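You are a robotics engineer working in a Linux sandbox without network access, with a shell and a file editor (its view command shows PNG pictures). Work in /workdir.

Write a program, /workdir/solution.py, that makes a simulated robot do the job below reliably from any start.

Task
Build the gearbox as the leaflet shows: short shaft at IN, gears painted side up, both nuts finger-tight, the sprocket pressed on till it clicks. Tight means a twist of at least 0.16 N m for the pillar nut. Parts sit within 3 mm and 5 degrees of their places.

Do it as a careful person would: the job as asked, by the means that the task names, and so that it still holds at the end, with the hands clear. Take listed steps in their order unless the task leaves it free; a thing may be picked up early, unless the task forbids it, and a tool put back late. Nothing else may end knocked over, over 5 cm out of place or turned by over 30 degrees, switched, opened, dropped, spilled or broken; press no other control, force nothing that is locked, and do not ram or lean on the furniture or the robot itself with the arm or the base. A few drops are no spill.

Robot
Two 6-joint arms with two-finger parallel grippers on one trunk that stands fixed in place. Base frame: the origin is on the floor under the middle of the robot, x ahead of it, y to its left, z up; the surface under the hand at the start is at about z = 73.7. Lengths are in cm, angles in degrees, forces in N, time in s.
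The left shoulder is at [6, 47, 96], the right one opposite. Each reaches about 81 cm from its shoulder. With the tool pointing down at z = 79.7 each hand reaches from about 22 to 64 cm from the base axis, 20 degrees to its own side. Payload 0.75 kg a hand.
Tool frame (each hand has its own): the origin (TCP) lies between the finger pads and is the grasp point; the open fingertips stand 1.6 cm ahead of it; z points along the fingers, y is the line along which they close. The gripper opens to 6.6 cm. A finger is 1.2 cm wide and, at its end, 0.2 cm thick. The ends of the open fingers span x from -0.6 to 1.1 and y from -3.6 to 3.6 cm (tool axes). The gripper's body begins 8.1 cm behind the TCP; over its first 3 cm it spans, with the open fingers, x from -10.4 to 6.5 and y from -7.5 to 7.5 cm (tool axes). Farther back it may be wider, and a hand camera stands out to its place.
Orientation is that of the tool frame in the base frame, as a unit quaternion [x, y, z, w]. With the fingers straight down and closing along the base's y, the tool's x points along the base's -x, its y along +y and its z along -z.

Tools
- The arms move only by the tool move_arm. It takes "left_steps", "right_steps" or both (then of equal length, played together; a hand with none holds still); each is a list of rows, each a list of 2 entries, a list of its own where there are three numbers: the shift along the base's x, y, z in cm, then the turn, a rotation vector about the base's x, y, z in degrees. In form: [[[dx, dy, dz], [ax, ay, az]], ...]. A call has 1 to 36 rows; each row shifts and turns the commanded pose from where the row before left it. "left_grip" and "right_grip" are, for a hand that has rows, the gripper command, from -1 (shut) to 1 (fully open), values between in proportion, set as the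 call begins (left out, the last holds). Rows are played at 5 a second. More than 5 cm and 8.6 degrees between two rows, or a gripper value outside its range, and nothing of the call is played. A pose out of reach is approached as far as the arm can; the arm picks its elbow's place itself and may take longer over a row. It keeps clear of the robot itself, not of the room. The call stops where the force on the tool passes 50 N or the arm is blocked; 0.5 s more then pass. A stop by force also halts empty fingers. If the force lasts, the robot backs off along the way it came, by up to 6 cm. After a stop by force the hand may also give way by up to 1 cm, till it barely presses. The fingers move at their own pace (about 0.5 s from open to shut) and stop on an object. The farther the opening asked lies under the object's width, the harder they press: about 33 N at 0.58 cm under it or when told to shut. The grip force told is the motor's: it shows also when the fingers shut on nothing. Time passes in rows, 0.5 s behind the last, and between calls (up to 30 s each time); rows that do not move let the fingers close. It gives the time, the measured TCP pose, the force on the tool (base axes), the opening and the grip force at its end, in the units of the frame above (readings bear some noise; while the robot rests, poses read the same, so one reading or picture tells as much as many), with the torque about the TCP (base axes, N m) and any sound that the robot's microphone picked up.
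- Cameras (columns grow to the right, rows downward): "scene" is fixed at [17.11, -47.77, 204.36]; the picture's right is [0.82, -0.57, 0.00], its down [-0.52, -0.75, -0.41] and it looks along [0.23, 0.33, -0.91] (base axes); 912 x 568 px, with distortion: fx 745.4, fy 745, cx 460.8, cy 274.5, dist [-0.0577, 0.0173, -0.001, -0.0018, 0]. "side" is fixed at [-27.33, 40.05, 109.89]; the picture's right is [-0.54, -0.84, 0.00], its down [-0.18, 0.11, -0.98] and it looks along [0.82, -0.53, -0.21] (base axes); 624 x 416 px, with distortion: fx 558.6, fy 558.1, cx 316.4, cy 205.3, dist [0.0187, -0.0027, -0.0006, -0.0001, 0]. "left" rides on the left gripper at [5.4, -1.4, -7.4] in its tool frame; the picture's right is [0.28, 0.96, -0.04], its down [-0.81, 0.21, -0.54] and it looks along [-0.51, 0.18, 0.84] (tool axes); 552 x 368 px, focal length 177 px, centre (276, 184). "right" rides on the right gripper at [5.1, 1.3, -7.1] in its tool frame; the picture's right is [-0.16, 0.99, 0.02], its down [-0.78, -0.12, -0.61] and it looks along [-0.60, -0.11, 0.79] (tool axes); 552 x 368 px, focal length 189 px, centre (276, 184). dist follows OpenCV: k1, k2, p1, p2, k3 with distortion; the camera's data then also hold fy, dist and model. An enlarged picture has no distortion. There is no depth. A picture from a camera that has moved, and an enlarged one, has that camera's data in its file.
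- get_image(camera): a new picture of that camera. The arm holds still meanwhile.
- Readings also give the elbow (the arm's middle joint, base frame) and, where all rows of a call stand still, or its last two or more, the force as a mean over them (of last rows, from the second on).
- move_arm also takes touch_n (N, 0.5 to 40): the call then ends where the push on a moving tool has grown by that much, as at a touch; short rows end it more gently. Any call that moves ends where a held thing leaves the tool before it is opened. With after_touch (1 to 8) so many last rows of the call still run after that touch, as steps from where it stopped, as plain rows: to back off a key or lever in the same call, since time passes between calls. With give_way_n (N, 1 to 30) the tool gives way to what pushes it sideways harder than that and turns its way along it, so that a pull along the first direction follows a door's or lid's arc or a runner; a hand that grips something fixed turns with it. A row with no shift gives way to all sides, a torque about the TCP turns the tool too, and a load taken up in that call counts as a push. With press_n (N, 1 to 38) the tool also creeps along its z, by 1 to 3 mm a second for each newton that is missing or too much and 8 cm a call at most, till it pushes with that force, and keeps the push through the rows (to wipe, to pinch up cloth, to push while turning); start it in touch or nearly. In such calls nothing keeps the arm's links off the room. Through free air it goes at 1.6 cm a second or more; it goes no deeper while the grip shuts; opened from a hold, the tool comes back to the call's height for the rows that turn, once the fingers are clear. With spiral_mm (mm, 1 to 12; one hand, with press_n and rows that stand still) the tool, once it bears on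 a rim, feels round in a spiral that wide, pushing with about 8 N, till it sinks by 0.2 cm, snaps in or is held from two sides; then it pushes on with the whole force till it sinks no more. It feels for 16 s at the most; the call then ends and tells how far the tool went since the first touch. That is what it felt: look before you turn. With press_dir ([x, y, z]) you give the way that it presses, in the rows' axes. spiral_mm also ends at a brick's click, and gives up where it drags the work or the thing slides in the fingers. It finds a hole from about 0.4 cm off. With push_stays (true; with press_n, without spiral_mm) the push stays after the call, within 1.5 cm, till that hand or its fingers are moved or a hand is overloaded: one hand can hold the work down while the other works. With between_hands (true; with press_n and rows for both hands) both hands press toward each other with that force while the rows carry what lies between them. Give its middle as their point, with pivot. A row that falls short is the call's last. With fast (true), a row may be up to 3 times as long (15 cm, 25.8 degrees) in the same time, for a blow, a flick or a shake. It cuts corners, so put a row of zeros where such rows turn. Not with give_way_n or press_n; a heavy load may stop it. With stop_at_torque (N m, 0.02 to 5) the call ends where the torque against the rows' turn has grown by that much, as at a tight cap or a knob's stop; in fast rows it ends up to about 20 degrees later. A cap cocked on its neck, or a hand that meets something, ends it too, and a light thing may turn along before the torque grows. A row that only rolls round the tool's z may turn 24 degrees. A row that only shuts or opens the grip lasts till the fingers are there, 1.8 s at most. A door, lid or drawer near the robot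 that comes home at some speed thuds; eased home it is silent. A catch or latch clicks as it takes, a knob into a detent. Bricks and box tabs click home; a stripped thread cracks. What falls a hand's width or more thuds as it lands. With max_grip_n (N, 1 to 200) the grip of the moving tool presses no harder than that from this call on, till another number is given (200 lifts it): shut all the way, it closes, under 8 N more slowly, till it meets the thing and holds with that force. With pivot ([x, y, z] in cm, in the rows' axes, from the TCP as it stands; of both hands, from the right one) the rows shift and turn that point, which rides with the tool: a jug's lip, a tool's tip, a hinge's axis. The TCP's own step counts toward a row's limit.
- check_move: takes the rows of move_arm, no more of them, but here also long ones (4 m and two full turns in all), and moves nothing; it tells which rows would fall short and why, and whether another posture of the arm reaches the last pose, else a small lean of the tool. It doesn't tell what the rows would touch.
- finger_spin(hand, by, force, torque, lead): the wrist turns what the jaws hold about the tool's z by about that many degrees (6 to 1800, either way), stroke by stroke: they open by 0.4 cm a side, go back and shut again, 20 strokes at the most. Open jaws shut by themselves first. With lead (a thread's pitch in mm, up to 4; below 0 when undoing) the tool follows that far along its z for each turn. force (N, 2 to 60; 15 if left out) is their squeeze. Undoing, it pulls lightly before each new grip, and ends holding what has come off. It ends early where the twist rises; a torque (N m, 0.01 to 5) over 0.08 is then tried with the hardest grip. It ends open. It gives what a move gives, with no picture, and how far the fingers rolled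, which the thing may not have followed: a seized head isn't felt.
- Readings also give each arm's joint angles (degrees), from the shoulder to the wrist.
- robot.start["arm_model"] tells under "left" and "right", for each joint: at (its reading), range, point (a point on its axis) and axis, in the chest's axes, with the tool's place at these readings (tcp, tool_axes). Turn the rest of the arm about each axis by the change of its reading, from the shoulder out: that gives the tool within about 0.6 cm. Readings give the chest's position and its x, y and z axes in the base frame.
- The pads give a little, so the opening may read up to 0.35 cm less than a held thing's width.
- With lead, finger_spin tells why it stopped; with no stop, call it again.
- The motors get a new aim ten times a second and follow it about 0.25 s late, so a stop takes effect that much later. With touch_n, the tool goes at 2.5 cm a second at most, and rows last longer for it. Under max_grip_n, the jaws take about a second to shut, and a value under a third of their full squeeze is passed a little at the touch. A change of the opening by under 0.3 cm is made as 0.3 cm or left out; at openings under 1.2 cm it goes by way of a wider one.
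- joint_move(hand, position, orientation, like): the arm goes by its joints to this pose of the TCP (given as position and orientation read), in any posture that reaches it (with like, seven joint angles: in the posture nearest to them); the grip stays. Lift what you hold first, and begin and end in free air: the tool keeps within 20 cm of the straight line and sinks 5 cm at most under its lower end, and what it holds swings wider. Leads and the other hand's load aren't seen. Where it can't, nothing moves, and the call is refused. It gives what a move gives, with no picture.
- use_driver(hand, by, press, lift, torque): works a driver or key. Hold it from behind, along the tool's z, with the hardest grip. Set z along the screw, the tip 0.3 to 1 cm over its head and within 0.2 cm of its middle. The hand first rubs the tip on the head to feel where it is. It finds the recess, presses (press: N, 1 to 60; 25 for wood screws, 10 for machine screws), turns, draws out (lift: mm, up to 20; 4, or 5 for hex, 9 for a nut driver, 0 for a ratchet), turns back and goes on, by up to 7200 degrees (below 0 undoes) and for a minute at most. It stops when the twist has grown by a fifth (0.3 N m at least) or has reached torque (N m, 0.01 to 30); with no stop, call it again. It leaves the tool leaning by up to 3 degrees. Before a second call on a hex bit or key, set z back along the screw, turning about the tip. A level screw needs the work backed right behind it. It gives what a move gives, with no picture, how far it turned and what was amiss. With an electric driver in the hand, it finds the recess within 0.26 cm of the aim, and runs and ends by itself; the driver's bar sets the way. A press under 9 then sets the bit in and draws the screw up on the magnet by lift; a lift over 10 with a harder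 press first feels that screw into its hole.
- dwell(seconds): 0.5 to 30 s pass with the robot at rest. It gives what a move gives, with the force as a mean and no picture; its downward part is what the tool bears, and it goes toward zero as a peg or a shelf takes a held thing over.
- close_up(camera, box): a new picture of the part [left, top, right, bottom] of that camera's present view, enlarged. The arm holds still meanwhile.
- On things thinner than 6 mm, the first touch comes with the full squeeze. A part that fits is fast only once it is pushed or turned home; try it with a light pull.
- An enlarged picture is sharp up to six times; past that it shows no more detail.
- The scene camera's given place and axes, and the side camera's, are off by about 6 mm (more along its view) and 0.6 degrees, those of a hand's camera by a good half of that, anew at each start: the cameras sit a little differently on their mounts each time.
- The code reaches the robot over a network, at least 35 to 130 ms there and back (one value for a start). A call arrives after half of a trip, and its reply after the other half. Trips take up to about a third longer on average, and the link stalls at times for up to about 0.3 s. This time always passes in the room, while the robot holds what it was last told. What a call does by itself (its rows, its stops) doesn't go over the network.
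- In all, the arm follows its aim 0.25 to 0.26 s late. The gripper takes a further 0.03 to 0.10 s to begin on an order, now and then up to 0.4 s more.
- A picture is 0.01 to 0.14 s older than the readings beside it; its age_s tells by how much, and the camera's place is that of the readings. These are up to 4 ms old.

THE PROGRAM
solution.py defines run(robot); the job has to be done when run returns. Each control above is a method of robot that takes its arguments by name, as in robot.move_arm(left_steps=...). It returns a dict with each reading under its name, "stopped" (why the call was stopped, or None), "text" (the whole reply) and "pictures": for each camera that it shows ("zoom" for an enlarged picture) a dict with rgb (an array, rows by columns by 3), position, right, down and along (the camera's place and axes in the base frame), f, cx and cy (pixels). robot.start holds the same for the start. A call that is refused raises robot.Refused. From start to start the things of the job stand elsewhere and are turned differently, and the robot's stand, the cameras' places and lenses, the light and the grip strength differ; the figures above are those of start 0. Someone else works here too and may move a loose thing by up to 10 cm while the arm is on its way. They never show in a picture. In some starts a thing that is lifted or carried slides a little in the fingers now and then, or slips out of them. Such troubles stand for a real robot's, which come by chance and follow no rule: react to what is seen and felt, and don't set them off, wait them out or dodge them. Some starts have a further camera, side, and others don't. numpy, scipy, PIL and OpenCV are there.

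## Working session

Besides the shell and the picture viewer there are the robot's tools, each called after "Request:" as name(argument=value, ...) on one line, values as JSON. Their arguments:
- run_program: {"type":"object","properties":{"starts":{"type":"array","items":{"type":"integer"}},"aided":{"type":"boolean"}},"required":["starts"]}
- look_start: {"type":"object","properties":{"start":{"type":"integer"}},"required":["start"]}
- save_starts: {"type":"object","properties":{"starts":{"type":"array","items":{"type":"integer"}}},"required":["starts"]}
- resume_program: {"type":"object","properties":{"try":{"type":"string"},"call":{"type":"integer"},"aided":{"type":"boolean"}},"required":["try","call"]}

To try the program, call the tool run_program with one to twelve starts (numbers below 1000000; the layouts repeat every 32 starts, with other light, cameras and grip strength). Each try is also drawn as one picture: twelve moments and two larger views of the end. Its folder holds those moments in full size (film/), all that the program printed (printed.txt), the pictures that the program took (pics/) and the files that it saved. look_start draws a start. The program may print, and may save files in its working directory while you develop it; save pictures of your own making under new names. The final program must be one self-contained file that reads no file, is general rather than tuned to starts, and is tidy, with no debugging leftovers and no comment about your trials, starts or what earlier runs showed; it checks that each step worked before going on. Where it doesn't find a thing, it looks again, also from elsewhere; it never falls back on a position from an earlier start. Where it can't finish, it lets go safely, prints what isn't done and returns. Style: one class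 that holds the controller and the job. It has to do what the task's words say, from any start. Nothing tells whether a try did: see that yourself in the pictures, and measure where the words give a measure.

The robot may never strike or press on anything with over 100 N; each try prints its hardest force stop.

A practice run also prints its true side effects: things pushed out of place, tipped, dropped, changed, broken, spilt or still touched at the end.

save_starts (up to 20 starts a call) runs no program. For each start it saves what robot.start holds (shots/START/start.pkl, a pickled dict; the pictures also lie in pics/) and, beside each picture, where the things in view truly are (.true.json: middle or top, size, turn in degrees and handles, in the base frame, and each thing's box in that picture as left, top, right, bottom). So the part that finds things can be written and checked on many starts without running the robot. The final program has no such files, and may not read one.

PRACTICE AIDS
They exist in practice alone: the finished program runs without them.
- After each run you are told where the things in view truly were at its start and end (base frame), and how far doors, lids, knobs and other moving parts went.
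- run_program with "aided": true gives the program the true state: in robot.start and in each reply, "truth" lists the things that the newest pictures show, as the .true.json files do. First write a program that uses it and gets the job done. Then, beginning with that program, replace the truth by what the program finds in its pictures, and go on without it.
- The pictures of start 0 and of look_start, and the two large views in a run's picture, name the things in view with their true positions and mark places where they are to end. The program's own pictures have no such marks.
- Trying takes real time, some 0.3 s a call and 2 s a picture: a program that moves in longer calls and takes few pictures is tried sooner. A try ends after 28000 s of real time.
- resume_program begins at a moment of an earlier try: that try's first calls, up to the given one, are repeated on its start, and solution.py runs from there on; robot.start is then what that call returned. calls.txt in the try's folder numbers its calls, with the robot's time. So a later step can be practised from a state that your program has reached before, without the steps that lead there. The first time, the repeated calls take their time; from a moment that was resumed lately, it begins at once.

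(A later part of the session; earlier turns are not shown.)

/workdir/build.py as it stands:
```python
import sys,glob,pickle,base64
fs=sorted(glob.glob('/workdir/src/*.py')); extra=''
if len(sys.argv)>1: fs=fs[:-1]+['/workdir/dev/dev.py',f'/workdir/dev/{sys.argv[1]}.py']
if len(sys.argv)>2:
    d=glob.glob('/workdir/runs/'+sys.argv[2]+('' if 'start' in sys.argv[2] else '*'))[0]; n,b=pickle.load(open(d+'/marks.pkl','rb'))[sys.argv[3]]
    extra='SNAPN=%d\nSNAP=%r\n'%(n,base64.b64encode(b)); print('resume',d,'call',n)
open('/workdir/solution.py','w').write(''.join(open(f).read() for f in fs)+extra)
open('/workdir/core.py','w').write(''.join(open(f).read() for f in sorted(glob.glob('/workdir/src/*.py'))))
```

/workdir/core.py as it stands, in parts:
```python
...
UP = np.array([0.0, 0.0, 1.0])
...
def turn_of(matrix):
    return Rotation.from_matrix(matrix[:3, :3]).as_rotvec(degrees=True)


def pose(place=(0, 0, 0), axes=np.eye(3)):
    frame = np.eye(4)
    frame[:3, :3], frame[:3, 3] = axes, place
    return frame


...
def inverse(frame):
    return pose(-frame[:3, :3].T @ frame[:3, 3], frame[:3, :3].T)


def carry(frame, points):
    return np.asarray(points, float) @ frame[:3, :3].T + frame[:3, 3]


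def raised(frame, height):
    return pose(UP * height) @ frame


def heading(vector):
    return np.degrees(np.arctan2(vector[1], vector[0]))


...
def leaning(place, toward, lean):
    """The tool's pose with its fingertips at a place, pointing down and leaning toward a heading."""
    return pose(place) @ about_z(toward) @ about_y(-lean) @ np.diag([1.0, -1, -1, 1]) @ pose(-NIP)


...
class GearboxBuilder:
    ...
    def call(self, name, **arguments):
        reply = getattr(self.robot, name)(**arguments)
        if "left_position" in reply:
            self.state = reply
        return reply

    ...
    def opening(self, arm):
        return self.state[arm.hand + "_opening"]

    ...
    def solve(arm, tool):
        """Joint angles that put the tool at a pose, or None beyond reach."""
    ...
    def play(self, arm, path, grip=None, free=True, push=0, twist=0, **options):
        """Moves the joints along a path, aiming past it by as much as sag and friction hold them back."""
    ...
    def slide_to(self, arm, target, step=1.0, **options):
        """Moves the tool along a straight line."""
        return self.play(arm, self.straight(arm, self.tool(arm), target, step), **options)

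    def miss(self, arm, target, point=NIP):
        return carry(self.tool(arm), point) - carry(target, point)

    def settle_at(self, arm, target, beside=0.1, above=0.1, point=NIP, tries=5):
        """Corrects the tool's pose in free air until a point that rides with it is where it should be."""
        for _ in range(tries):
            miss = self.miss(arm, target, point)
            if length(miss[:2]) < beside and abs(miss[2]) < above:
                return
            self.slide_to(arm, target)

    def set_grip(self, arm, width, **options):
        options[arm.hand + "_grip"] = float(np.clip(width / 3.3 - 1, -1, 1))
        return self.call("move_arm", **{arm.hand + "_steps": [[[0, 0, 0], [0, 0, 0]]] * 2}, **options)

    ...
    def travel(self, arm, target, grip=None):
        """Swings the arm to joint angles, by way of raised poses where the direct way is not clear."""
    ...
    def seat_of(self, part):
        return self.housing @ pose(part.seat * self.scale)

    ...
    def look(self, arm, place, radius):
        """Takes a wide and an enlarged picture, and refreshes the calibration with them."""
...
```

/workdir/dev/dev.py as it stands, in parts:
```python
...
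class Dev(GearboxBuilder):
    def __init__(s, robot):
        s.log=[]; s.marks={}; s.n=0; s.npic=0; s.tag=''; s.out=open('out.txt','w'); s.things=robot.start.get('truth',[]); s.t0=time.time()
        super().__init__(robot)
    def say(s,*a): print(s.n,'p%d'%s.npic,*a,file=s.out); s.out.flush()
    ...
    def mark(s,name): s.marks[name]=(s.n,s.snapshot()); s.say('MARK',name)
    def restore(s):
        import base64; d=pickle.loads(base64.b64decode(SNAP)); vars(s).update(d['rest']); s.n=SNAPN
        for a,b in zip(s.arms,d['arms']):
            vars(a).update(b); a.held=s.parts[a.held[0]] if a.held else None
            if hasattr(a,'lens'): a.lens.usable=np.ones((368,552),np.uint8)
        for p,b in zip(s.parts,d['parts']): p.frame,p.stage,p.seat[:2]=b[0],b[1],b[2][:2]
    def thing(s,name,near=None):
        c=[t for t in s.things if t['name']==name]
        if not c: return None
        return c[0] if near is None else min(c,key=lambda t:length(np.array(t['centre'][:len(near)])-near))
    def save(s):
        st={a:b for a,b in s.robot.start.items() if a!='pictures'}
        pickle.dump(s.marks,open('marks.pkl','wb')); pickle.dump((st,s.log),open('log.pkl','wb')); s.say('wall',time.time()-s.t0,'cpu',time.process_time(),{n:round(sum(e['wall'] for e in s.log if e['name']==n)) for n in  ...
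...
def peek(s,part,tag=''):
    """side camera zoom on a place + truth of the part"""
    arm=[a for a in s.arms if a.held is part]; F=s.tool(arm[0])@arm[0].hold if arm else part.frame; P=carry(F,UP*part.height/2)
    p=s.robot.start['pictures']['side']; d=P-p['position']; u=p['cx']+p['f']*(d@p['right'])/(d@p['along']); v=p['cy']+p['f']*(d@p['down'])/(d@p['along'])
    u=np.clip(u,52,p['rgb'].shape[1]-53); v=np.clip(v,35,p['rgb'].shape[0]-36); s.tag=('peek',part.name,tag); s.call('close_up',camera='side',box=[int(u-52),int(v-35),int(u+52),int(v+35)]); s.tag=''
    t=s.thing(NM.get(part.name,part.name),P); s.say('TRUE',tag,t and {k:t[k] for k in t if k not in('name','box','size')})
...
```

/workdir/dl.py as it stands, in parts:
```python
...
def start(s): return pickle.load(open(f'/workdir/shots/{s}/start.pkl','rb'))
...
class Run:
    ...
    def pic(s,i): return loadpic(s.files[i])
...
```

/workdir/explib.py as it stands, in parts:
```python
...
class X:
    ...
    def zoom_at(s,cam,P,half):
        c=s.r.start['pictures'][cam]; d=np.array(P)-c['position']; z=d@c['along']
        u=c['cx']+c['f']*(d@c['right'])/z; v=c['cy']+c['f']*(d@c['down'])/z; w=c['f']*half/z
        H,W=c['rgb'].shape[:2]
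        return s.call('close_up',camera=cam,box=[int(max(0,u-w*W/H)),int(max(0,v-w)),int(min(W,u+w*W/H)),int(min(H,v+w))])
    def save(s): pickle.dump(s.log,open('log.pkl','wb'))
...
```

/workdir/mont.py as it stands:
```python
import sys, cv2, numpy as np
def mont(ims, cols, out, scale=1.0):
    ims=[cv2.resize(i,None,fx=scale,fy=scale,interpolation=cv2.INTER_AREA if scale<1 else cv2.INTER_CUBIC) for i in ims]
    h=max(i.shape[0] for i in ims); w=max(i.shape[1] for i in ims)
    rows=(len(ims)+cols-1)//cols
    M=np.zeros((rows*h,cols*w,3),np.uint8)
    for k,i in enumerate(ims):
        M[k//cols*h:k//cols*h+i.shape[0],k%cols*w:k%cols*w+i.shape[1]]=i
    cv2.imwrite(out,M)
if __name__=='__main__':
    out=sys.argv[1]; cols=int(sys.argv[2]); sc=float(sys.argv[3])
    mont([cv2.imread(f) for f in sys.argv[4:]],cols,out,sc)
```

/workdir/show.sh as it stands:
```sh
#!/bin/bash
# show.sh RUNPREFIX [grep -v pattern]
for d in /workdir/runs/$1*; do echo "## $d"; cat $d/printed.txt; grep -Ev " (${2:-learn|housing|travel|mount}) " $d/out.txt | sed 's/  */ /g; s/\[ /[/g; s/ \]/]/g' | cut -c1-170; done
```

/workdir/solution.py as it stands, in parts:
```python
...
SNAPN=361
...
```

Request:
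resume_program(try="013_start10", call=361, aided=true)

```text
start 10: the program crashed; ended at 498 s after 0 calls; force stops 0; side effects: none; picture: runs/014_start10/film.png
truly, at the start (base frame, cm): short shaft middle [54.6, 22.9, 78.9], turned -89.0 degrees; long shaft middle [54.7, 17.3, 79.7], turned -89.0 degrees; small red gear middle [37.8, 4.1, 75.0], turned 8.0 degrees; large red gear middle [47.0, -23.3, 75.0], turned -142.0 degrees; large yellow gear middle [47.4, -13.2, 75.0], turned -22.0 degrees; small yellow gear middle [56.4, 11.3, 75.0], turned -5.0 degrees; small blue gear middle [43.3, 24.4, 75.0], turned 42.0 degrees; large blue gear middle [39.4, -10.0, 75.0], turned -132.0 degrees; ball bearing middle [56.9, -9.6, 75.0], turned -3.0 degrees; ball bearing middle [42.6, 17.9, 75.0], turned 72.0 degrees; bearing plate middle [31.1, 5.3, 74.9], turned -105.0 degrees; pillar nut middle [37.0, 24.6, 75.0], turned 59.0 degrees; pillar nut middle [58.3, -20.1, 75.0], turned -178.0 degrees; chain sprocket middle [29.6, -32.1, 75.1], turned -38.0 degrees; oil pipe middle [34.0, -38.5, 77.4], turned -89.0 degrees; tappet bucket middle [40.7, -35.7, 75.6], turned -37.0 degrees
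truly, at the end (base frame, cm): short shaft middle [48.0, 3.5, 79.5], turned -102.0 degrees; long shaft middle [48.1, -0.7, 80.3], turned -89.0 degrees; small red gear middle [48.0, 3.5, 78.5], turned 10.0 degrees; large red gear middle [48.2, -0.6, 78.5], turned -156.0 degrees; large yellow gear middle [48.0, 3.5, 79.9], turned -41.0 degrees; small yellow gear middle [48.1, -0.7, 79.9], turned -33.0 degrees; small blue gear middle [48.0, 3.5, 81.3], turned 70.0 degrees; large blue gear middle [31.7, -11.0, 75.0], turned -132.0 degrees; ball bearing middle [48.1, -0.7, 81.3], turned 15.0 degrees; ball bearing middle [48.0, 3.5, 82.7], turned 99.0 degrees; bearing plate middle [48.1, 1.4, 83.2], turned -89.0 degrees; pillar nut middle [37.0, 24.6, 75.0], turned 59.0 degrees; pillar nut middle [58.3, -20.1, 75.0], turned -178.0 degrees; chain sprocket middle [29.6, -32.1, 75.1], turned -38.0 degrees; tappet bucket middle [55.0, -43.3, 75.6], turned -71.0 degrees; gearbox leaflet middle [73.1, -7.0, 86.7], turned -83.0 degrees
Traceback (most recent call last):
  File "solution.py", line 988, in run
    x=Dev(robot); x.restore()
  File "solution.py", line 940, in __init__
    super().__init__(robot)
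    ~~~~~~~~~~~~~~~~^^^^^^^
  File "solution.py", line 404, in __init__
    self.arms = [self.describe_arm(hand) for hand in SIDE]
                 ~~~~~~~~~~~~~~~~~^^^^^^
  File "solution.py", line 434, in describe_arm
    arm.mount = inverse(self.reading(arm)) @ view_of(self.robot.start["pictures"][hand]).frame
                                                     ~~~~~~~~~~~~~~~~~~~~~~~~~~~~^^^^^^
KeyError: 'left'
```

```bash
cd /workdir && python3 - <<'E'
s=open('dev/dev.py').read()
s=s.replace("""        super().__init__(robot)
""","""        if 'SNAP' in globals():
            s.n=SNAPN
            for c in('left','right','scene','side'):
                try: s.n+=1; robot.start['pictures'][c]=robot.get_image(camera=c)['pictures'][c]; s.log.append(dict(pic=s.npic,name='get_image',wall=0)); s.npic+=1
                except robot.Refused: pass
        super().__init__(robot)
""").replace("vars(s).update(d['rest']); s.n=SNAPN","vars(s).update(d['rest'])")
s=s.replace("""    p=s.robot.start['pictures']['side'];""","""    cam='side' if 'side' in s.robot.start['pictures'] else 'scene'; p=s.robot.start['pictures'][cam];""").replace("camera='side',box","camera=cam,box")
open('dev/dev.py','w').write(s)
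E
python3 build.py nut1 013_start10 end
```

```text
resume /workdir/runs/013_start10 call 361
```

Request:
resume_program(try="013_start10", call=361, aided=true)

```text
start 10: the program ran to its end; ended at 532 s after 38 calls; force stops 0; side effects: the hand isn't clear of gear nut0; picture: runs/015_start10/film.png
truly, at the start (base frame, cm): short shaft middle [54.6, 22.9, 78.9], turned -89.0 degrees; long shaft middle [54.7, 17.3, 79.7], turned -89.0 degrees; small red gear middle [37.8, 4.1, 75.0], turned 8.0 degrees; large red gear middle [47.0, -23.3, 75.0], turned -142.0 degrees; large yellow gear middle [47.4, -13.2, 75.0], turned -22.0 degrees; small yellow gear middle [56.4, 11.3, 75.0], turned -5.0 degrees; small blue gear middle [43.3, 24.4, 75.0], turned 42.0 degrees; large blue gear middle [39.4, -10.0, 75.0], turned -132.0 degrees; ball bearing middle [56.9, -9.6, 75.0], turned -3.0 degrees; ball bearing middle [42.6, 17.9, 75.0], turned 72.0 degrees; bearing plate middle [31.1, 5.3, 74.9], turned -105.0 degrees; pillar nut middle [37.0, 24.6, 75.0], turned 59.0 degrees; pillar nut middle [58.3, -20.1, 75.0], turned -178.0 degrees; chain sprocket middle [29.6, -32.1, 75.1], turned -38.0 degrees; oil pipe middle [34.0, -38.5, 77.4], turned -89.0 degrees; tappet bucket middle [40.7, -35.7, 75.6], turned -37.0 degrees
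truly, at the end (base frame, cm): short shaft middle [48.0, 3.5, 79.5], turned -102.0 degrees; long shaft middle [48.1, -0.7, 80.3], turned -89.0 degrees; small red gear middle [48.0, 3.5, 78.5], turned 10.0 degrees; large red gear middle [48.2, -0.6, 78.5], turned -156.0 degrees; large yellow gear middle [48.0, 3.5, 79.9], turned -41.0 degrees; small yellow gear middle [48.1, -0.7, 79.9], turned -33.0 degrees; small blue gear middle [48.0, 3.5, 81.3], turned 70.0 degrees; large blue gear middle [31.7, -11.0, 75.0], turned -132.0 degrees; ball bearing middle [48.1, -0.7, 81.3], turned 15.0 degrees; ball bearing middle [48.0, 3.5, 82.7], turned 99.0 degrees; bearing plate middle [48.1, 1.4, 83.2], turned -89.0 degrees; pillar nut middle [47.9, 8.8, 85.2], turned 119.0 degrees; pillar nut middle [58.3, -20.1, 75.0], turned -178.0 degrees; chain sprocket middle [29.6, -32.1, 75.1], turned -38.0 degrees; tappet bucket middle [55.0, -43.3, 75.6], turned -71.0 degrees; valve gear leaflet middle [76.9, -60.7, 86.7], turned -102.0 degrees
```

```bash
cd /workdir; ./show.sh 015
```

```text
## /workdir/runs/015_start10
365 p4 ===== nut left 30 0.25904130011919435 0.6850393120693918
369 p6 spot nut 0.95 1.00 108 [37.3 24.14 74.09] [0.3 -0.46 0.02]
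372 p8 spot nut 0.95 0.84 97 [37.29 24.14 74.18] [-0.01 -0. 0.08]
373 p8 at grasp [0.1 0.07 0.02] [-0.4 0.32 -0.7 -0.13 0.66 0.03]
374 p8 gripped 1.38 1.4921836725091064
377 p10 hold 0.74 106 [0.01 0. -0.03] [0.66 0.16 0.] sd [0.35 0.73] mid [37.34 24.08 77.88] tilt [0.47 0.74]
379 p11 TRUE taken {'centre': [36.9, 24.4, 89.0], 'yaw': 59.0, 'tilt': 0, 'foot_top_z': [88.3, 89.7]}
383 p13 hold 0.67 103 [0.01 -0. -0.07] [-0.07 -0.2 0.] sd [0.36 0.77] mid [47.91 8. 86.73] tilt [0. 0.29]
383 p13 over [-0.01 -0.18 0.05] [-0.38 0.28 -0.55 0.19 0.41 -0.55]
386 p15 hold 0.79 103 [-0. -0. 0.02] [0.07 -0.09 0.] sd [0.38 0.79] mid [47.94 8.13 85.88] tilt [-0.09 0.2]
386 p15 over [0.03 -0.05 0.06] [-0.38 0.21 -0.44 0.19 0.19 -0.46]
386 p15 lined [0.03 -0.05 0.41] [-0.2 -0.11 0.26]
386 p15 MARK over
387 p16 TRUE over {'centre': [47.9, 8.6, 86.2], 'yaw': 99.0, 'tilt': 1, 'foot_top_z': [85.5, 86.9]}
388 p16 miss 0.2 [0.07 -0.05 -0.06] [0.7, -1.4, 3.6]
389 p17 TRUE 0.2 {'centre': [47.9, 8.6, 85.7], 'yaw': 99.0, 'tilt': 1, 'foot_top_z': [85.0, 86.4]}
390 p17 miss 0.5 [0.09 -0.08 -0.08] [0.9, -0.1, 6.7]
391 p18 TRUE 0.5 {'centre': [47.9, 8.6, 85.7], 'yaw': 100.0, 'tilt': 2, 'foot_top_z': [84.9, 86.4]}
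392 p18 miss 0.8 [0.03 -0.12 -0.51] [1.0, -0.5, 4.3]
393 p19 TRUE 0.8 {'centre': [47.9, 8.8, 85.2], 'yaw': 119.0, 'tilt': 0, 'foot_top_z': [84.5, 85.9]}
393 p19 MARK on
395 p20 TRUE open {'centre': [47.9, 8.8, 85.2], 'yaw': 119.0, 'tilt': 0, 'foot_top_z': [84.5, 85.9]}
397 p21 TRUE up {'centre': [47.9, 8.8, 85.2], 'yaw': 119.0, 'tilt': 0, 'foot_top_z': [84.5, 85.9]}
399 p23 MARK up
399 p23 wall 44.515458822250366 cpu 3.645699194 {'get_image': 2, 'close_up': 5, 'move_arm': 32}
```

```bash
cd /workdir && python3 -c "
from dl import *
r=Run('015_start10')
mont([r.pic(i)['rgb'][:,:,::-1] for i in (7,14,15,17,18,19,20,21,22)],3,'tmp/a.png',0.85)
"
```

```text
(no output)
```

View /workdir/tmp/a.png

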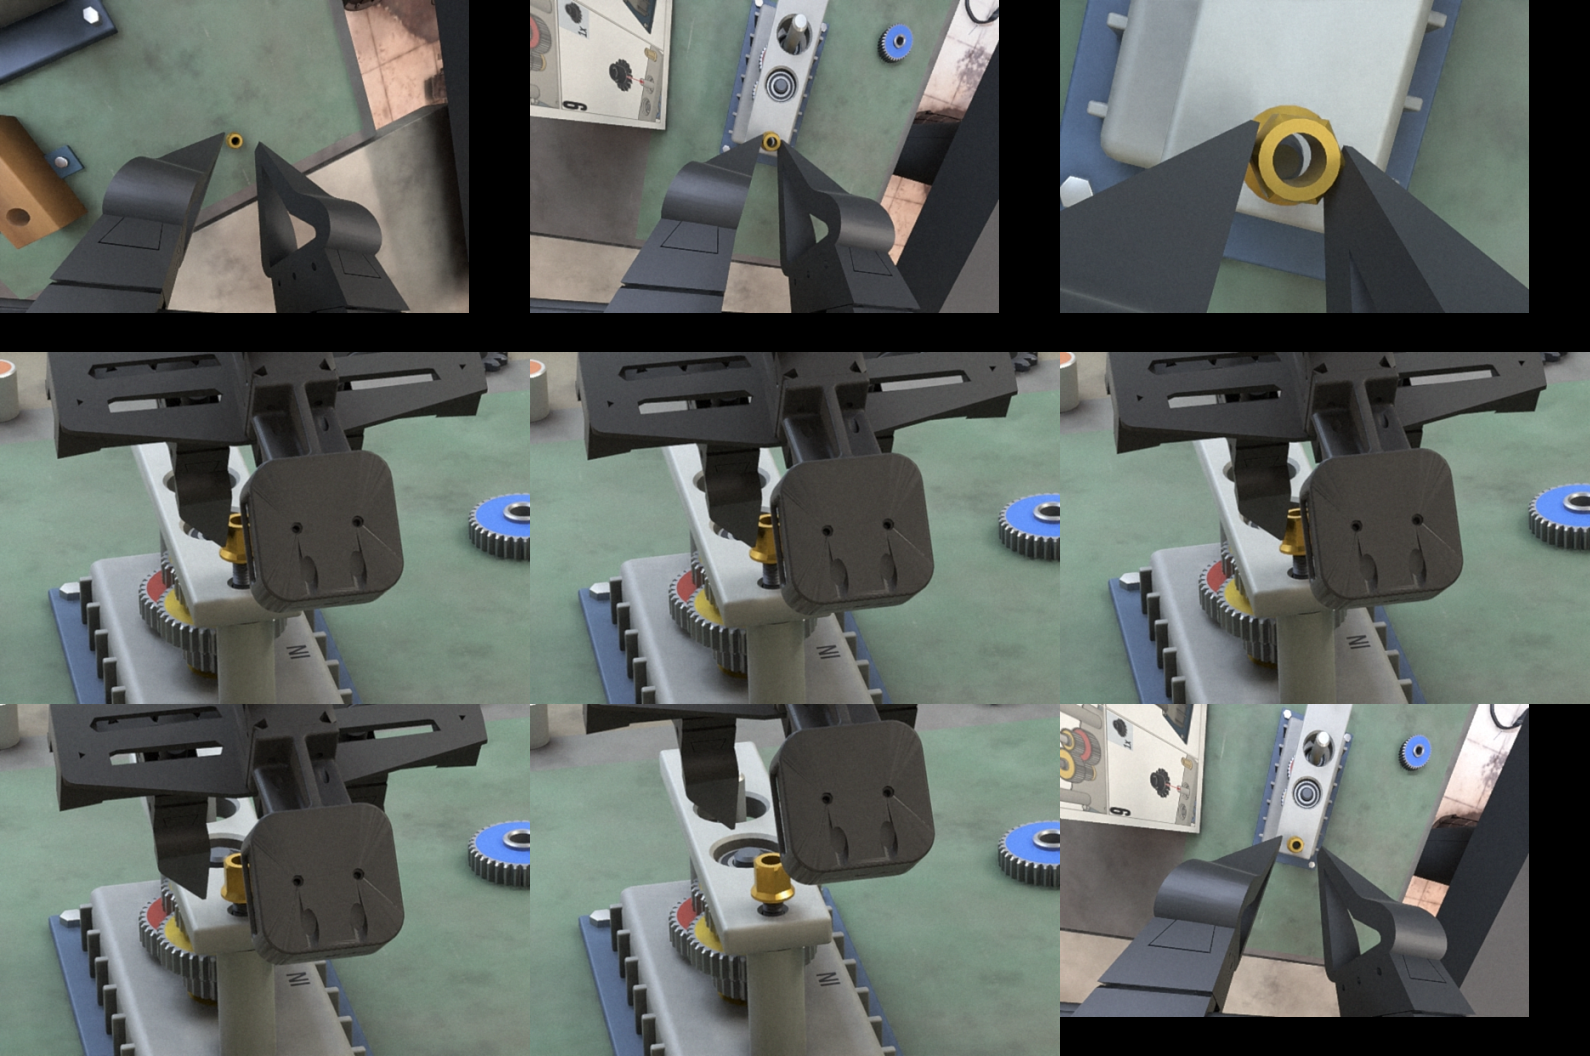

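```bash
cd /workdir && cat > dev/nut2.py <<'E'
def run(robot):
    x=Dev(robot); x.restore()
    try:
        p=x.parts[11]; a=x.arms[0]
        p.frame=raised(x.seat_of(p),0.7)
        place=carry(p.frame,UP*0.5)
        tool=leaning(place,heading(x.tool(a)[:3,0]),0)@pose([0.25,0,0])
        x.say(x.solve(a,tool))
        x.slide_to(a,raised(tool,3)); x.settle_at(a,raised(tool,1.5)); x.slide_to(a,tool,0.4); x.settle_at(a,tool); x.mark('ready'); x.peek(p,'ready')
        for k in range(8):
            r=x.call('finger_spin',hand='left',by=360,lead=2,torque=0.2,force=15)
            x.say(r['text']) if k==0 else None
            x.say(x.miss(a,tool),x.state['left_wrist_torque'],x.state['time_s'],x.opening(a)); x.peek(p,k)
            if 'twist' in r['text'] and k>0 and x.thing('pillar nut',place)['foot_top_z'][0]<83.85: break
        x.mark('end')
    except Exception: traceback.print_exc()
    x.save()
E
python3 build.py nut2 015_start10 up
```

```text
resume /workdir/runs/015_start10 call 399
```

Request:
resume_program(try="015_start10", call=399, aided=true)

```text
start 10: the program ran to its end; ended at 855 s after 25 calls; force stops 0; side effects: gear plate is still touched; gear nut0 was turned back after it was tightened; picture: runs/016_start10/film.png
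truly, at the start (base frame, cm): short shaft middle [54.6, 22.9, 78.9], turned -89.0 degrees; long shaft middle [54.7, 17.3, 79.7], turned -89.0 degrees; small red gear middle [37.8, 4.1, 75.0], turned 8.0 degrees; large red gear middle [47.0, -23.3, 75.0], turned -142.0 degrees; large yellow gear middle [47.4, -13.2, 75.0], turned -22.0 degrees; small yellow gear middle [56.4, 11.3, 75.0], turned -5.0 degrees; small blue gear middle [43.3, 24.4, 75.0], turned 42.0 degrees; large blue gear middle [39.4, -10.0, 75.0], turned -132.0 degrees; ball bearing middle [56.9, -9.6, 75.0], turned -3.0 degrees; ball bearing middle [42.6, 17.9, 75.0], turned 72.0 degrees; bearing plate middle [31.1, 5.3, 74.9], turned -105.0 degrees; pillar nut middle [37.0, 24.6, 75.0], turned 59.0 degrees; pillar nut middle [58.3, -20.1, 75.0], turned -178.0 degrees; chain sprocket middle [29.6, -32.1, 75.1], turned -38.0 degrees; oil pipe middle [34.0, -38.5, 77.4], turned -89.0 degrees; tappet bucket middle [40.7, -35.7, 75.6], turned -37.0 degrees
truly, at the end (base frame, cm): short shaft middle [48.0, 3.5, 79.5], turned -102.0 degrees; long shaft middle [48.1, -0.7, 80.3], turned -89.0 degrees; small red gear middle [48.0, 3.5, 78.5], turned 11.0 degrees; large red gear middle [48.2, -0.6, 78.5], turned -156.0 degrees; large yellow gear middle [48.0, 3.5, 79.9], turned -41.0 degrees; small yellow gear middle [48.1, -0.7, 79.9], turned -33.0 degrees; small blue gear middle [48.0, 3.5, 81.3], turned 71.0 degrees; large blue gear middle [31.7, -11.0, 75.0], turned -132.0 degrees; ball bearing middle [48.1, -0.7, 81.3], turned 15.0 degrees; ball bearing middle [48.0, 3.5, 82.7], turned 99.0 degrees; bearing plate middle [48.1, 1.4, 83.2], turned -89.0 degrees; pillar nut middle [47.9, 8.8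, 85.1], turned -139.0 degrees; pillar nut middle [58.3, -20.1, 75.0], turned -178.0 degrees; chain sprocket middle [29.6, -32.1, 75.1], turned -38.0 degrees; tappet bucket middle [55.0, -43.3, 75.6], turned -71.0 degrees; valve gear leaflet middle [76.9, -60.7, 86.7], turned -102.0 degrees
```

```bash
cd /workdir; cat runs/016*/printed.txt; cut -c1-600 runs/016*/out.txt
```

```text
403 p4 [ 42.81  52.08  44.33  -0.    83.59 133.84]
407 p4 MARK ready
408 p5 TRUE ready {'centre': [47.9, 8.8, 85.2], 'yaw': 119.0, 'tilt': 0, 'foot_top_z': [84.5, 85.9]}
409 p5 REPLY the arm has no room for the strokes ['fingers rolled: 293.0', 'strokes: 5', 'stopped: the arm has no room for the strokes']
409 p5 time_s: 566.4
left_position: [47.63, 9.53, 86.39]
left_orientation: [0.949, -0.314, -0.028, 0.0]
left_contact_force: [0.1, 0.4, -0.6]
left_wrist_torque: [-0.03, 0.08, 0.02]
left_opening: 1.6
left_grip_force: 12.3
left_joint angles: [41.5, 51.8, 0.0, 45.0, 1.3, 86.1, -175.3]
left_elbow: [26.39, 28.88, 109.89]
right_position: [58.62, -48.12, 100.19]
right_orientation: [0.84, 0.43, 0.331, -0.013]
right_contact_force: [9.5, -1.9, 0.0]
right_wrist_torque: [0.03, 0.04, 0.14]
right_opening: 3.36
right_grip_force: 0.0
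right_joint angles: [-9.9, 14.7, 0.0, 90.2, 32.2, 48.0, 99.8]
right_elbow: [19.19, -49.29, 123.49]
chest position: [-0.0, 0.01, 96.0]
chest axes: [[1.0, 0.0, 0.0], [0.0, 1.0, 0.0], [0.0, 0.0, 1.0]]
fingers rolled: 293.0
strokes: 5
stopped: the arm has no room for the strokes
409 p5 [-0.07  0.39 -0.49] [-0.03, 0.08, 0.02] 566.4 1.6
410 p6 TRUE 0 {'centre': [47.9, 8.8, 85.1], 'yaw': -168.0, 'tilt': 0, 'foot_top_z': [84.4, 85.8]}
411 p6 REPLY the arm has no room for the strokes ['fingers rolled: 3.0', 'strokes: 3', 'stopped: the arm has no room for the strokes']
411 p6 [-0.25  0.56 -0.78] [-0.04, -0.1, 0.05] 620.2 1.6
412 p7 TRUE 1 {'centre': [47.9, 8.8, 85.1], 'yaw': -168.0, 'tilt': 0, 'foot_top_z': [84.4, 85.8]}
413 p7 REPLY the arm has no room for the strokes ['fingers rolled: 3.0', 'strokes: 3', 'stopped: the arm has no room for the strokes']
413 p7 [-0.33  0.63 -0.6 ] [-0.06, 0.0, 0.14] 652.0 1.6
414 p8 TRUE 2 {'centre': [47.9, 8.8, 85.1], 'yaw': -168.0, 'tilt': 0, 'foot_top_z': [84.4, 85.8]}
415 p8 REPLY None ['fingers rolled: 3.0', 'strokes: 3']
415 p8 [-0.93  0.22 -2.94] [0.02, 0.12, 0.07] 719.1 6.59
416 p9 TRUE 3 {'centre': [47.9, 8.8, 85.1], 'yaw': -168.0, 'tilt': 0, 'foot_top_z': [84.4, 85.8]}
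417 p9 REPLY None ['fingers rolled: 3.0', 'strokes: 3']
417 p9 [-1.7   0.89 -5.9 ] [0.09, -0.01, 0.04] 779.1 6.56
418 p10 TRUE 4 {'centre': [47.9, 8.8, 85.1], 'yaw': -168.0, 'tilt': 0, 'foot_top_z': [84.4, 85.8]}
419 p10 REPLY the grip shut on nothing ['fingers rolled: 1.0', 'strokes: 1', 'stopped: the grip shut on nothing']
419 p10 [-2.32  1.81 -6.54] [-0.18, -0.28, -0.02] 817.2 1.38
420 p11 TRUE 5 {'centre': [47.9, 8.8, 85.1], 'yaw': -168.0, 'tilt': 0, 'foot_top_z': [84.4, 85.8]}
421 p11 REPLY the jaws are shut, and hold nothing ['fingers rolled: 0.0', 'strokes: 0', 'stopped: the jaws are shut, and hold nothing']
421 p11 [-2.53  2.04 -6.51] [-0.31, -0.31, -0.02] 819.3 0.38
422 p12 TRUE 6 {'centre': [47.9, 8.8, 85.1], 'yaw': -139.0, 'tilt': 0, 'foot_top_z': [84.4, 85.8]}
423 p12 REPLY the grip shut on nothing ['fingers rolled: 0.0', 'strokes: 0', 'stopped: the grip shut on nothing']
423 p12 [-2.67  2.28 -6.63] [-0.04, -0.16, 0.01] 855.0 0.0
424 p13 TRUE 7 {'centre': [47.9, 8.8, 85.1], 'yaw': -139.0, 'tilt': 0, 'foot_top_z': [84.4, 85.8]}
424 p13 MARK end
424 p13 wall 477.4341154098511 cpu 1.199717145 {'move_arm': 4, 'finger_spin': 461, 'close_up': 9, 'get_image': 0}
```

```bash
cd /workdir
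cat > dev/nut3.py <<'E'
LEAN,SPAN=0,300
def run(robot):
    x=Dev(robot); x.restore()
    try:
        p=x.parts[11]; a=x.arms[0]; seat=x.seat_of(p)
        out=heading(seat[:3,3]-a.shoulder)+180; gap=0.7
        def T(phi,h): return leaning(carry(seat,UP*(0.6+h)),out+phi,-LEAN)
        def rep(tag,t):
            n=x.thing('pillar nut',seat[:3,3]); x.say(tag,x.miss(a,t),turn_of(x.tool(a)@inverse(t)),x.state['left_wrist_torque'],x.state['left_contact_force'],x.opening(a),x.state['left_grip_force'],n and (n['yaw'],n['foot_top_z'][0]),x.state['time_s'])
        x.slide_to(a,raised(x.tool(a),3))
        x.travel(a,x.solve(a,T(SPAN/2,gap+3)),3.4); x.look(a,seat[:3,3],2.5)
        for k in range(9):
            t=T(SPAN/2,gap); x.slide_to(a,t,0.5); x.settle_at(a,t,0.15,0.15); rep('at',t)
            x.set_grip(a,0); rep('grip',t); x.mark('g%d'%k)
            n=int(SPAN/8); path=[T(SPAN/2-SPAN*u,gap-u*SPAN/360*0.125) for u in np.linspace(0,1,n+1)[1:]]
            r=x.play(a,[x.solve(a,t) for t in path],free=False,stop_at_torque=0.2); rep('turned',path[-1]); gap=max(0,gap-SPAN/360*0.125)
            if r['stopped']:
                x.call('dwell',seconds=1); rep('dwell',path[-1]); x.mark('stop')
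                x.set_grip(a,3.4); rep('open',path[-1]); x.look(a,seat[:3,3],2.5); x.peek(p); break
            x.set_grip(a,3.4); rep('open',path[-1])
            x.play(a,[x.solve(a,T(-SPAN/2+SPAN*u,gap+0.3)) for u in np.linspace(0,1,n+1)[1:]]); rep('back',T(SPAN/2,gap+0.3))
        x.mark('end')
    except Exception: traceback.print_exc()
    x.save()
E
python3 build.py nut3 015_start10 up
```

```text
resume /workdir/runs/015_start10 call 399
```

Request:
resume_program(try="015_start10", call=399, aided=true)

```text
start 10: the program ran to its end; ended at 700 s after 60 calls; force stops 0; side effects: the hand isn't clear of gear plate; picture: runs/017_start10/film.png
truly, at the start (base frame, cm): short shaft middle [54.6, 22.9, 78.9], turned -89.0 degrees; long shaft middle [54.7, 17.3, 79.7], turned -89.0 degrees; small red gear middle [37.8, 4.1, 75.0], turned 8.0 degrees; large red gear middle [47.0, -23.3, 75.0], turned -142.0 degrees; large yellow gear middle [47.4, -13.2, 75.0], turned -22.0 degrees; small yellow gear middle [56.4, 11.3, 75.0], turned -5.0 degrees; small blue gear middle [43.3, 24.4, 75.0], turned 42.0 degrees; large blue gear middle [39.4, -10.0, 75.0], turned -132.0 degrees; ball bearing middle [56.9, -9.6, 75.0], turned -3.0 degrees; ball bearing middle [42.6, 17.9, 75.0], turned 72.0 degrees; bearing plate middle [31.1, 5.3, 74.9], turned -105.0 degrees; pillar nut middle [37.0, 24.6, 75.0], turned 59.0 degrees; pillar nut middle [58.3, -20.1, 75.0], turned -178.0 degrees; chain sprocket middle [29.6, -32.1, 75.1], turned -38.0 degrees; oil pipe middle [34.0, -38.5, 77.4], turned -89.0 degrees; tappet bucket middle [40.7, -35.7, 75.6], turned -37.0 degrees
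truly, at the end (base frame, cm): short shaft middle [48.0, 3.5, 79.5], turned -102.0 degrees; long shaft middle [48.1, -0.7, 80.3], turned -89.0 degrees; small red gear middle [48.0, 3.5, 78.5], turned 10.0 degrees; large red gear middle [48.2, -0.6, 78.5], turned -156.0 degrees; large yellow gear middle [48.0, 3.5, 79.9], turned -41.0 degrees; small yellow gear middle [48.1, -0.7, 79.9], turned -33.0 degrees; small blue gear middle [48.0, 3.5, 81.3], turned 70.0 degrees; large blue gear middle [31.7, -11.0, 75.0], turned -132.0 degrees; ball bearing middle [48.0, 3.5, 82.7], turned 99.0 degrees; bearing plate middle [48.1, 1.4, 83.2], turned -89.0 degrees; pillar nut middle [47.9, 8.8, 84.5], turned -88.0 degrees; pillar nut middle [58.3, -20.1, 75.0], turned -178.0 degrees; chain sprocket middle [29.6, -32.1, 75.1], turned -38.0 degrees; tappet bucket middle [55.0, -43.3, 75.6], turned -71.0 degrees; valve gear leaflet middle [76.9, -60.7, 86.7], turned -102.0 degrees; gearbox leaflet middle [73.1, -7.0, 86.7], turned -83.0 degrees
```

```bash
cd /workdir; ./show.sh 017 "learn|MARK"
```

```text
## /workdir/runs/017_start10
404 p4 travel left 1 2.9 21
407 p6 housing left 0.83 92 [0.13 -0.05 -0.18] [-0.12 -1.55 0.34]
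408 p6 at [-0.04 -0.14 0.08] [-0.2 -0.16 -0.07] [0.08, 0.03, -0.09] [0.5, -0.6, 3.3] 3.42 0.0 (119.0, 84.5) 540.2
409 p6 grip [0.1 0.02 -0.1] [0.04 -0.04 0.09] [-0.04, -0.2, -0.13] [-7.9, 6.5, -0.1] 1.34 33.4 (120.0, 84.5) 541.4
411 p6 turned [0.06 0.07 -0.13] [0.23 -0.16 0.29] [-0.08, -0.13, 0.11] [4.8, -4.7, -2.2] 1.22 32.9 (-162.0, 84.4) 553.8
412 p6 open [0.09 0.09 -0.02] [0.33 -0.29 0.18] [-0.03, 0.03, 0.0] [11.3, -9.5, -2.6] 3.42 0.0 (-162.0, 84.4) 554.9
414 p6 back [0.04 0.13 0.11] [0.27 0.07 -0.05] [0.03, -0.12, -0.07] [1.2, -0.1, -2.6] 3.42 0.0 (-162.0, 84.4) 563.7
416 p6 at [-0. 0.02 -0.09] [0.09 0.05 0.41] [-0.11, -0.01, -0.05] [-3.6, 3.5, 1.0] 3.42 0.1 (-162.0, 84.4) 565.2
417 p6 grip [0.08 0.05 -0.14] [0.03 -0.04 0.4] [0.17, 0.03, -0.03] [5.5, -3.6, 5.3] 1.22 32.7 (-162.0, 84.4) 566.4
419 p6 turned [0.08 0.06 -0.13] [0.21 -0.28 0.41] [0.03, 0.11, 0.13] [12.9, -11.2, -1.4] 1.22 33.3 (-101.0, 84.3) 579.1
420 p6 open [0.07 0.06 -0.12] [0.21 -0.28 0.41] [-0.01, -0.09, 0.01] [-1.9, 2.0, -1.8] 3.42 0.0 (-101.0, 84.3) 580.7
422 p6 back [0.07 -0.05 0.04] [-0.21 0. -0.21] [-0.01, 0.06, -0.06] [13.4, -10.0, -1.0] 3.42 0.2 (-101.0, 84.3) 589.5
424 p6 at [-0.07 0.01 -0.] [0.1 0.05 -0.01] [0.08, -0.04, -0.04] [-10.6, 8.5, -0.7] 3.42 0.2 (-101.0, 84.3) 591.1
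425 p6 grip [0.08 0. 0.] [-0.1 -0.23 -0.02] [0.0, -0.08, -0.04] [-9.1, 7.0, 0.0] 1.22 34.0 (-101.0, 84.3) 592.2
427 p6 turned [0.14 0.04 0.01] [0.13 -0.04 0.54] [-0.12, -0.14, 0.12] [3.9, -5.4, -4.9] 1.22 33.7 (-41.0, 84.2) 601.6
428 p6 open [0.12 0.06 0.02] [0.24 -0.05 0.54] [-0.01, -0.09, -0.04] [-3.0, 1.9, -0.6] 3.42 0.0 (-41.0, 84.2) 603.6
430 p6 back [-0.03 -0.01 0.16] [-0.23 0.16 -0.21] [0.08, 0.05, -0.13] [6.6, -5.7, -1.5] 3.42 0.1 (-41.0, 84.2) 612.1
431 p6 at [0.08 0. 0.09] [-0.2 -0.16 0.39] [-0.01, 0.11, 0.04] [0.9, 0.6, 2.1] 3.42 0.1 (-41.0, 84.2) 612.9
432 p6 grip [0.06 0.05 -0.03] [-0.13 -0.07 0.39] [-0.1, -0.03, -0.05] [-7.1, 6.8, 1.1] 1.22 32.7 (-41.0, 84.2) 614.1
434 p6 turned [0.09 0.05 -0.04] [0.22 -0.16 0.41] [-0.05, -0.17, 0.11] [9.3, -7.7, -2.3] 1.22 33.2 (19.0, 84.1) 624.8
435 p6 open [0.13 0.07 -0.04] [0.32 -0.29 0.28] [0.01, 0.09, 0.12] [11.2, -9.3, -0.6] 3.42 0.0 (18.0, 84.1) 626.0
437 p6 back [0.04 -0.07 0.1] [-0.37 -0.02 0.09] [0.02, 0.04, -0.06] [12.1, -8.8, -1.1] 3.42 0.0 (18.0, 84.1) 634.7
438 p6 at [0.06 -0.02 0.07] [-0.06 0.03 0.18] [0.04, 0.02, -0.1] [-0.3, -0.7, 2.7] 3.42 0.1 (18.0, 84.1) 635.5
439 p6 grip [0.07 0.04 -0.08] [0.1 0.05 0.33] [-0.18, -0.14, -0.07] [-7.8, 8.1, 1.3] 1.22 32.9 (19.0, 84.1) 636.6
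441 p6 turned [0.05 0.06 -0.1] [0.2 -0.27 0.5] [-0.02, -0.05, 0.14] [7.3, -7.7, -3.3] 1.22 32.7 (79.0, 84.0) 650.6
442 p6 open [0.09 0.08 -0.09] [0.19 -0.39 0.38] [0.01, 0.13, 0.09] [11.3, -10.3, -1.5] 3.42 0.1 (79.0, 84.0) 651.8
444 p6 back [-0.02 0.01 -0.04] [-0.14 0.09 -0.01] [-0.01, 0.03, -0.07] [11.5, -9.6, -1.2] 3.42 0.1 (79.0, 84.0) 660.6
445 p6 at [-0.06 0.04 -0.11] [0.15 0.3 0.08] [0.01, 0.11, -0.12] [-1.5, 1.8, 2.7] 3.42 0.1 (79.0, 84.0) 661.3
446 p6 grip [0.06 0.06 -0.12] [0.19 -0.02 0.16] [-0.05, 0.11, -0.09] [-1.3, 1.5, 1.7] 1.22 33.1 (79.0, 84.0) 662.5
448 p6 turned [0.07 0.05 -0.1] [0.2 -0.27 0.61] [-0.05, -0.12, 0.15] [9.0, -9.4, -2.4] 1.22 33.2 (139.0, 83.9) 675.6
449 p6 open [0.04 -0.03 0.02] [-0.03 -0.36 0.26] [0.1, 0.02, 0.11] [11.3, -10.3, -0.3] 3.42 0.0 (139.0, 83.9) 676.8
451 p6 back [0.01 -0.08 0.13] [-0.13 -0.07 0.08] [0.01, 0.14, -0.08] [11.5, -10.8, -2.3] 3.42 0.1 (139.0, 83.9) 685.6
452 p6 at [-0.06 -0.02 0.06] [0.03 -0.04 0.06] [0.03, 0.08, 0.08] [1.1, -0.2, 2.3] 3.42 0.0 (139.0, 83.9) 686.4
453 p6 grip [0.07 0.01 0.01] [-0.02 -0.29 0.05] [0.0, 0.05, -0.04] [3.2, -3.0, 5.3] 1.22 33.0 (139.0, 83.9) 687.5
454 p6 REPLY stopped in row 29 (left hand): the torque grew by the amount asked; the commanded pose is now the measured one ['stopped in row 29 (left hand): the torque gr
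454 p6 turned [0.08 0.08 0.04] [0.38 -0.42 73.45] [0.04, 0.03, -0.17] [0.1, -0.3, -0.1] 1.22 32.7 (-88.0, 83.8) 696.9
455 p6 dwell [0.08 0.07 0.04] [0.37 -0.42 73.7] [0.05, 0.03, -0.11] [-0.2, -0.1, -0.7] 1.22 32.7 (-88.0, 83.8) 698.4
456 p6 open [0.07 0.08 0.04] [0.37 -0.42 73.86] [-0.04, -0.07, -0.1] [-1.4, 1.4, -0.9] 3.42 0.1 (-88.0, 83.8) 699.6
458 p8 housing left 0.83 163 [-0.02 0.02 -0.04] [-0.14 0.31 0.05]
459 p9 TRUE {'centre': [47.9, 8.8, 84.5], 'yaw': -88.0, 'tilt': 0, 'foot_top_z': [83.8, 85.2]}
459 p9 wall 225.94992446899414 cpu 1.900975748 {'move_arm': 215, 'get_image': 1, 'close_up': 1, 'dwell': 3}
```

```bash
cd /workdir
cat > dev/nut4.py <<'E'
def run(robot):
    x=Dev(robot); x.restore()
    try:
        p=x.parts[11]; a=x.arms[0]; seat=x.seat_of(p); t=x.tool(a); c=0
        for d in [0.3]*8+[1]*8+[3]*12:
            c+=d; r=x.call('move_arm',left_steps=[[[0,0,0],[0,0,-d]]]+[[[0,0,0],[0,0,0]]]*2)
            n=x.thing('pillar nut',seat[:3,3]); y=-turn_of(x.tool(a)@inverse(t))[2]; x.say('%.1f %.2f lag %.2f'%(c,y,c-y),x.miss(a,t),x.state['left_wrist_torque'][2],x.opening(a),x.state['left_grip_force'],n and (n['yaw'],n['foot_top_z'][0]))
        x.set_grip(a,3.4)
    except Exception: traceback.print_exc()
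    x.save()
E
python3 build.py nut4 017_start10 stop
```

```text
resume /workdir/runs/017_start10 call 455
```

Request:
resume_program(try="017_start10", call=455, aided=true)

```text
start 10: the program ran to its end; ended at 733 s after 33 calls; force stops 0; side effects: the hand isn't clear of gear plate; picture: runs/018_start10/film.png
truly, at the start (base frame, cm): short shaft middle [54.6, 22.9, 78.9], turned -89.0 degrees; long shaft middle [54.7, 17.3, 79.7], turned -89.0 degrees; small red gear middle [37.8, 4.1, 75.0], turned 8.0 degrees; large red gear middle [47.0, -23.3, 75.0], turned -142.0 degrees; large yellow gear middle [47.4, -13.2, 75.0], turned -22.0 degrees; small yellow gear middle [56.4, 11.3, 75.0], turned -5.0 degrees; small blue gear middle [43.3, 24.4, 75.0], turned 42.0 degrees; large blue gear middle [39.4, -10.0, 75.0], turned -132.0 degrees; ball bearing middle [56.9, -9.6, 75.0], turned -3.0 degrees; ball bearing middle [42.6, 17.9, 75.0], turned 72.0 degrees; bearing plate middle [31.1, 5.3, 74.9], turned -105.0 degrees; pillar nut middle [37.0, 24.6, 75.0], turned 59.0 degrees; pillar nut middle [58.3, -20.1, 75.0], turned -178.0 degrees; chain sprocket middle [29.6, -32.1, 75.1], turned -38.0 degrees; oil pipe middle [34.0, -38.5, 77.4], turned -89.0 degrees; tappet bucket middle [40.7, -35.7, 75.6], turned -37.0 degrees
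truly, at the end (base frame, cm): long shaft middle [48.1, -0.7, 80.3], turned -89.0 degrees; small red gear middle [48.0, 3.5, 78.5], turned 10.0 degrees; large red gear middle [48.2, -0.6, 78.5], turned -156.0 degrees; large yellow gear middle [48.0, 3.5, 79.9], turned -41.0 degrees; small yellow gear middle [48.1, -0.7, 79.9], turned -33.0 degrees; small blue gear middle [48.0, 3.5, 81.3], turned 70.0 degrees; large blue gear middle [31.7, -11.0, 75.0], turned -132.0 degrees; ball bearing middle [48.0, 3.5, 82.7], turned 99.0 degrees; bearing plate middle [48.1, 1.4, 83.2], turned -89.0 degrees; pillar nut middle [47.9, 8.8, 84.5], turned -90.0 degrees; pillar nut middle [58.3, -20.1, 75.0], turned -178.0 degrees; chain sprocket middle [29.6, -32.1, 75.1], turned -38.0 degrees; tappet bucket middle [55.0, -43.3, 75.6], turned -71.0 degrees; valve gear leaflet middle [76.9, -60.7, 86.7], turned -102.0 degrees; gearbox leaflet middle [73.1, -7.0, 86.7], turned -83.0 degrees; tappet bucket middle [41.7, -44.1, 75.6], turned -129.0 degrees
```

```bash
cd /workdir; ./show.sh 018 "learn|MARK"
```

```text
## /workdir/runs/018_start10
460 p4 0.3 -0.00 lag 0.30 [0. 0. 0.] 0.02 1.22 32.9 (-88.0, 83.8)
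461 p4 0.6 -0.00 lag 0.60 [0. 0. 0.] 0.03 1.22 33.0 (-88.0, 83.8)
462 p4 0.9 -0.00 lag 0.90 [0. 0. 0.] 0.23 1.22 32.9 (-88.0, 83.8)
463 p4 1.2 -0.00 lag 1.20 [0. 0. 0.] 0.2 1.22 33.1 (-88.0, 83.8)
464 p4 1.5 0.41 lag 1.09 [0. 0.01 0.] 0.29 1.22 32.7 (-88.0, 83.8)
465 p4 1.8 0.83 lag 0.97 [0. 0.01 0.] 0.29 1.22 32.6 (-88.0, 83.8)
466 p4 2.1 0.98 lag 1.12 [0. 0.01 0.] 0.25 1.22 33.2 (-88.0, 83.8)
467 p4 2.4 1.24 lag 1.16 [-0. 0.01 0.] 0.3 1.22 33.1 (-88.0, 83.8)
468 p4 3.4 2.26 lag 1.14 [0.01 0.02 0.] 0.36 1.22 32.9 (-88.0, 83.8)
469 p4 4.4 3.19 lag 1.21 [0.01 0.01 0.] 0.39 1.22 32.8 (-88.0, 83.8)
470 p4 5.4 4.26 lag 1.14 [0. 0.02 0.01] 0.4 1.22 33.1 (-89.0, 83.8)
471 p4 6.4 4.87 lag 1.53 [0.01 0.02 0.01] 0.4 1.22 32.7 (-89.0, 83.8)
472 p4 7.4 6.06 lag 1.34 [0.01 0.02 0.01] 0.42 1.22 33.4 (-90.0, 83.8)
473 p4 8.4 7.14 lag 1.26 [0.02 0.03 0.01] 0.42 1.25 32.9 (-90.0, 83.8)
474 p4 9.4 8.26 lag 1.14 [0.02 0.03 0.01] 0.42 1.25 32.6 (-90.0, 83.8)
475 p4 10.4 8.93 lag 1.47 [-0.01 0.04 0.02] 0.4 1.25 32.8 (-90.0, 83.8)
476 p4 13.4 11.85 lag 1.55 [0.02 0.06 0.02] 0.39 1.28 33.6 (-90.0, 83.8)
477 p4 16.4 15.03 lag 1.37 [0.04 0.08 0.03] 0.38 1.31 32.5 (-90.0, 83.8)
478 p4 19.4 18.26 lag 1.14 [0.1 0.1 0.03] 0.34 1.34 33.4 (-90.0, 83.8)
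479 p4 22.4 21.09 lag 1.31 [0.13 0.1 0.03] 0.35 1.34 33.0 (-90.0, 83.8)
480 p4 25.4 23.87 lag 1.53 [0.14 0.11 0.04] 0.32 1.34 33.1 (-90.0, 83.8)
481 p4 28.4 27.18 lag 1.22 [0.15 0.09 0.04] 0.26 1.38 33.1 (-90.0, 83.8)
482 p4 31.4 30.04 lag 1.36 [0.17 0.09 0.05] 0.21 1.38 32.9 (-90.0, 83.8)
483 p4 34.4 33.37 lag 1.03 [0.18 0.09 0.06] 0.23 1.38 33.1 (-91.0, 83.8)
484 p4 37.4 36.20 lag 1.20 [0.18 0.08 0.06] 0.21 1.38 33.4 (-91.0, 83.8)
485 p4 40.4 39.02 lag 1.38 [0.19 0.07 0.07] 0.19 1.38 33.0 (-91.0, 83.8)
486 p4 43.4 42.15 lag 1.25 [0.19 0.06 0.06] 0.15 1.34 33.8 (-91.0, 83.8)
487 p4 46.4 45.19 lag 1.21 [0.19 0.04 0.08] 0.1 1.34 33.5 (-91.0, 83.8)
488 p4 wall 79.46540856361389 cpu 1.001005842 {'move_arm': 76, 'get_image': 0}
```

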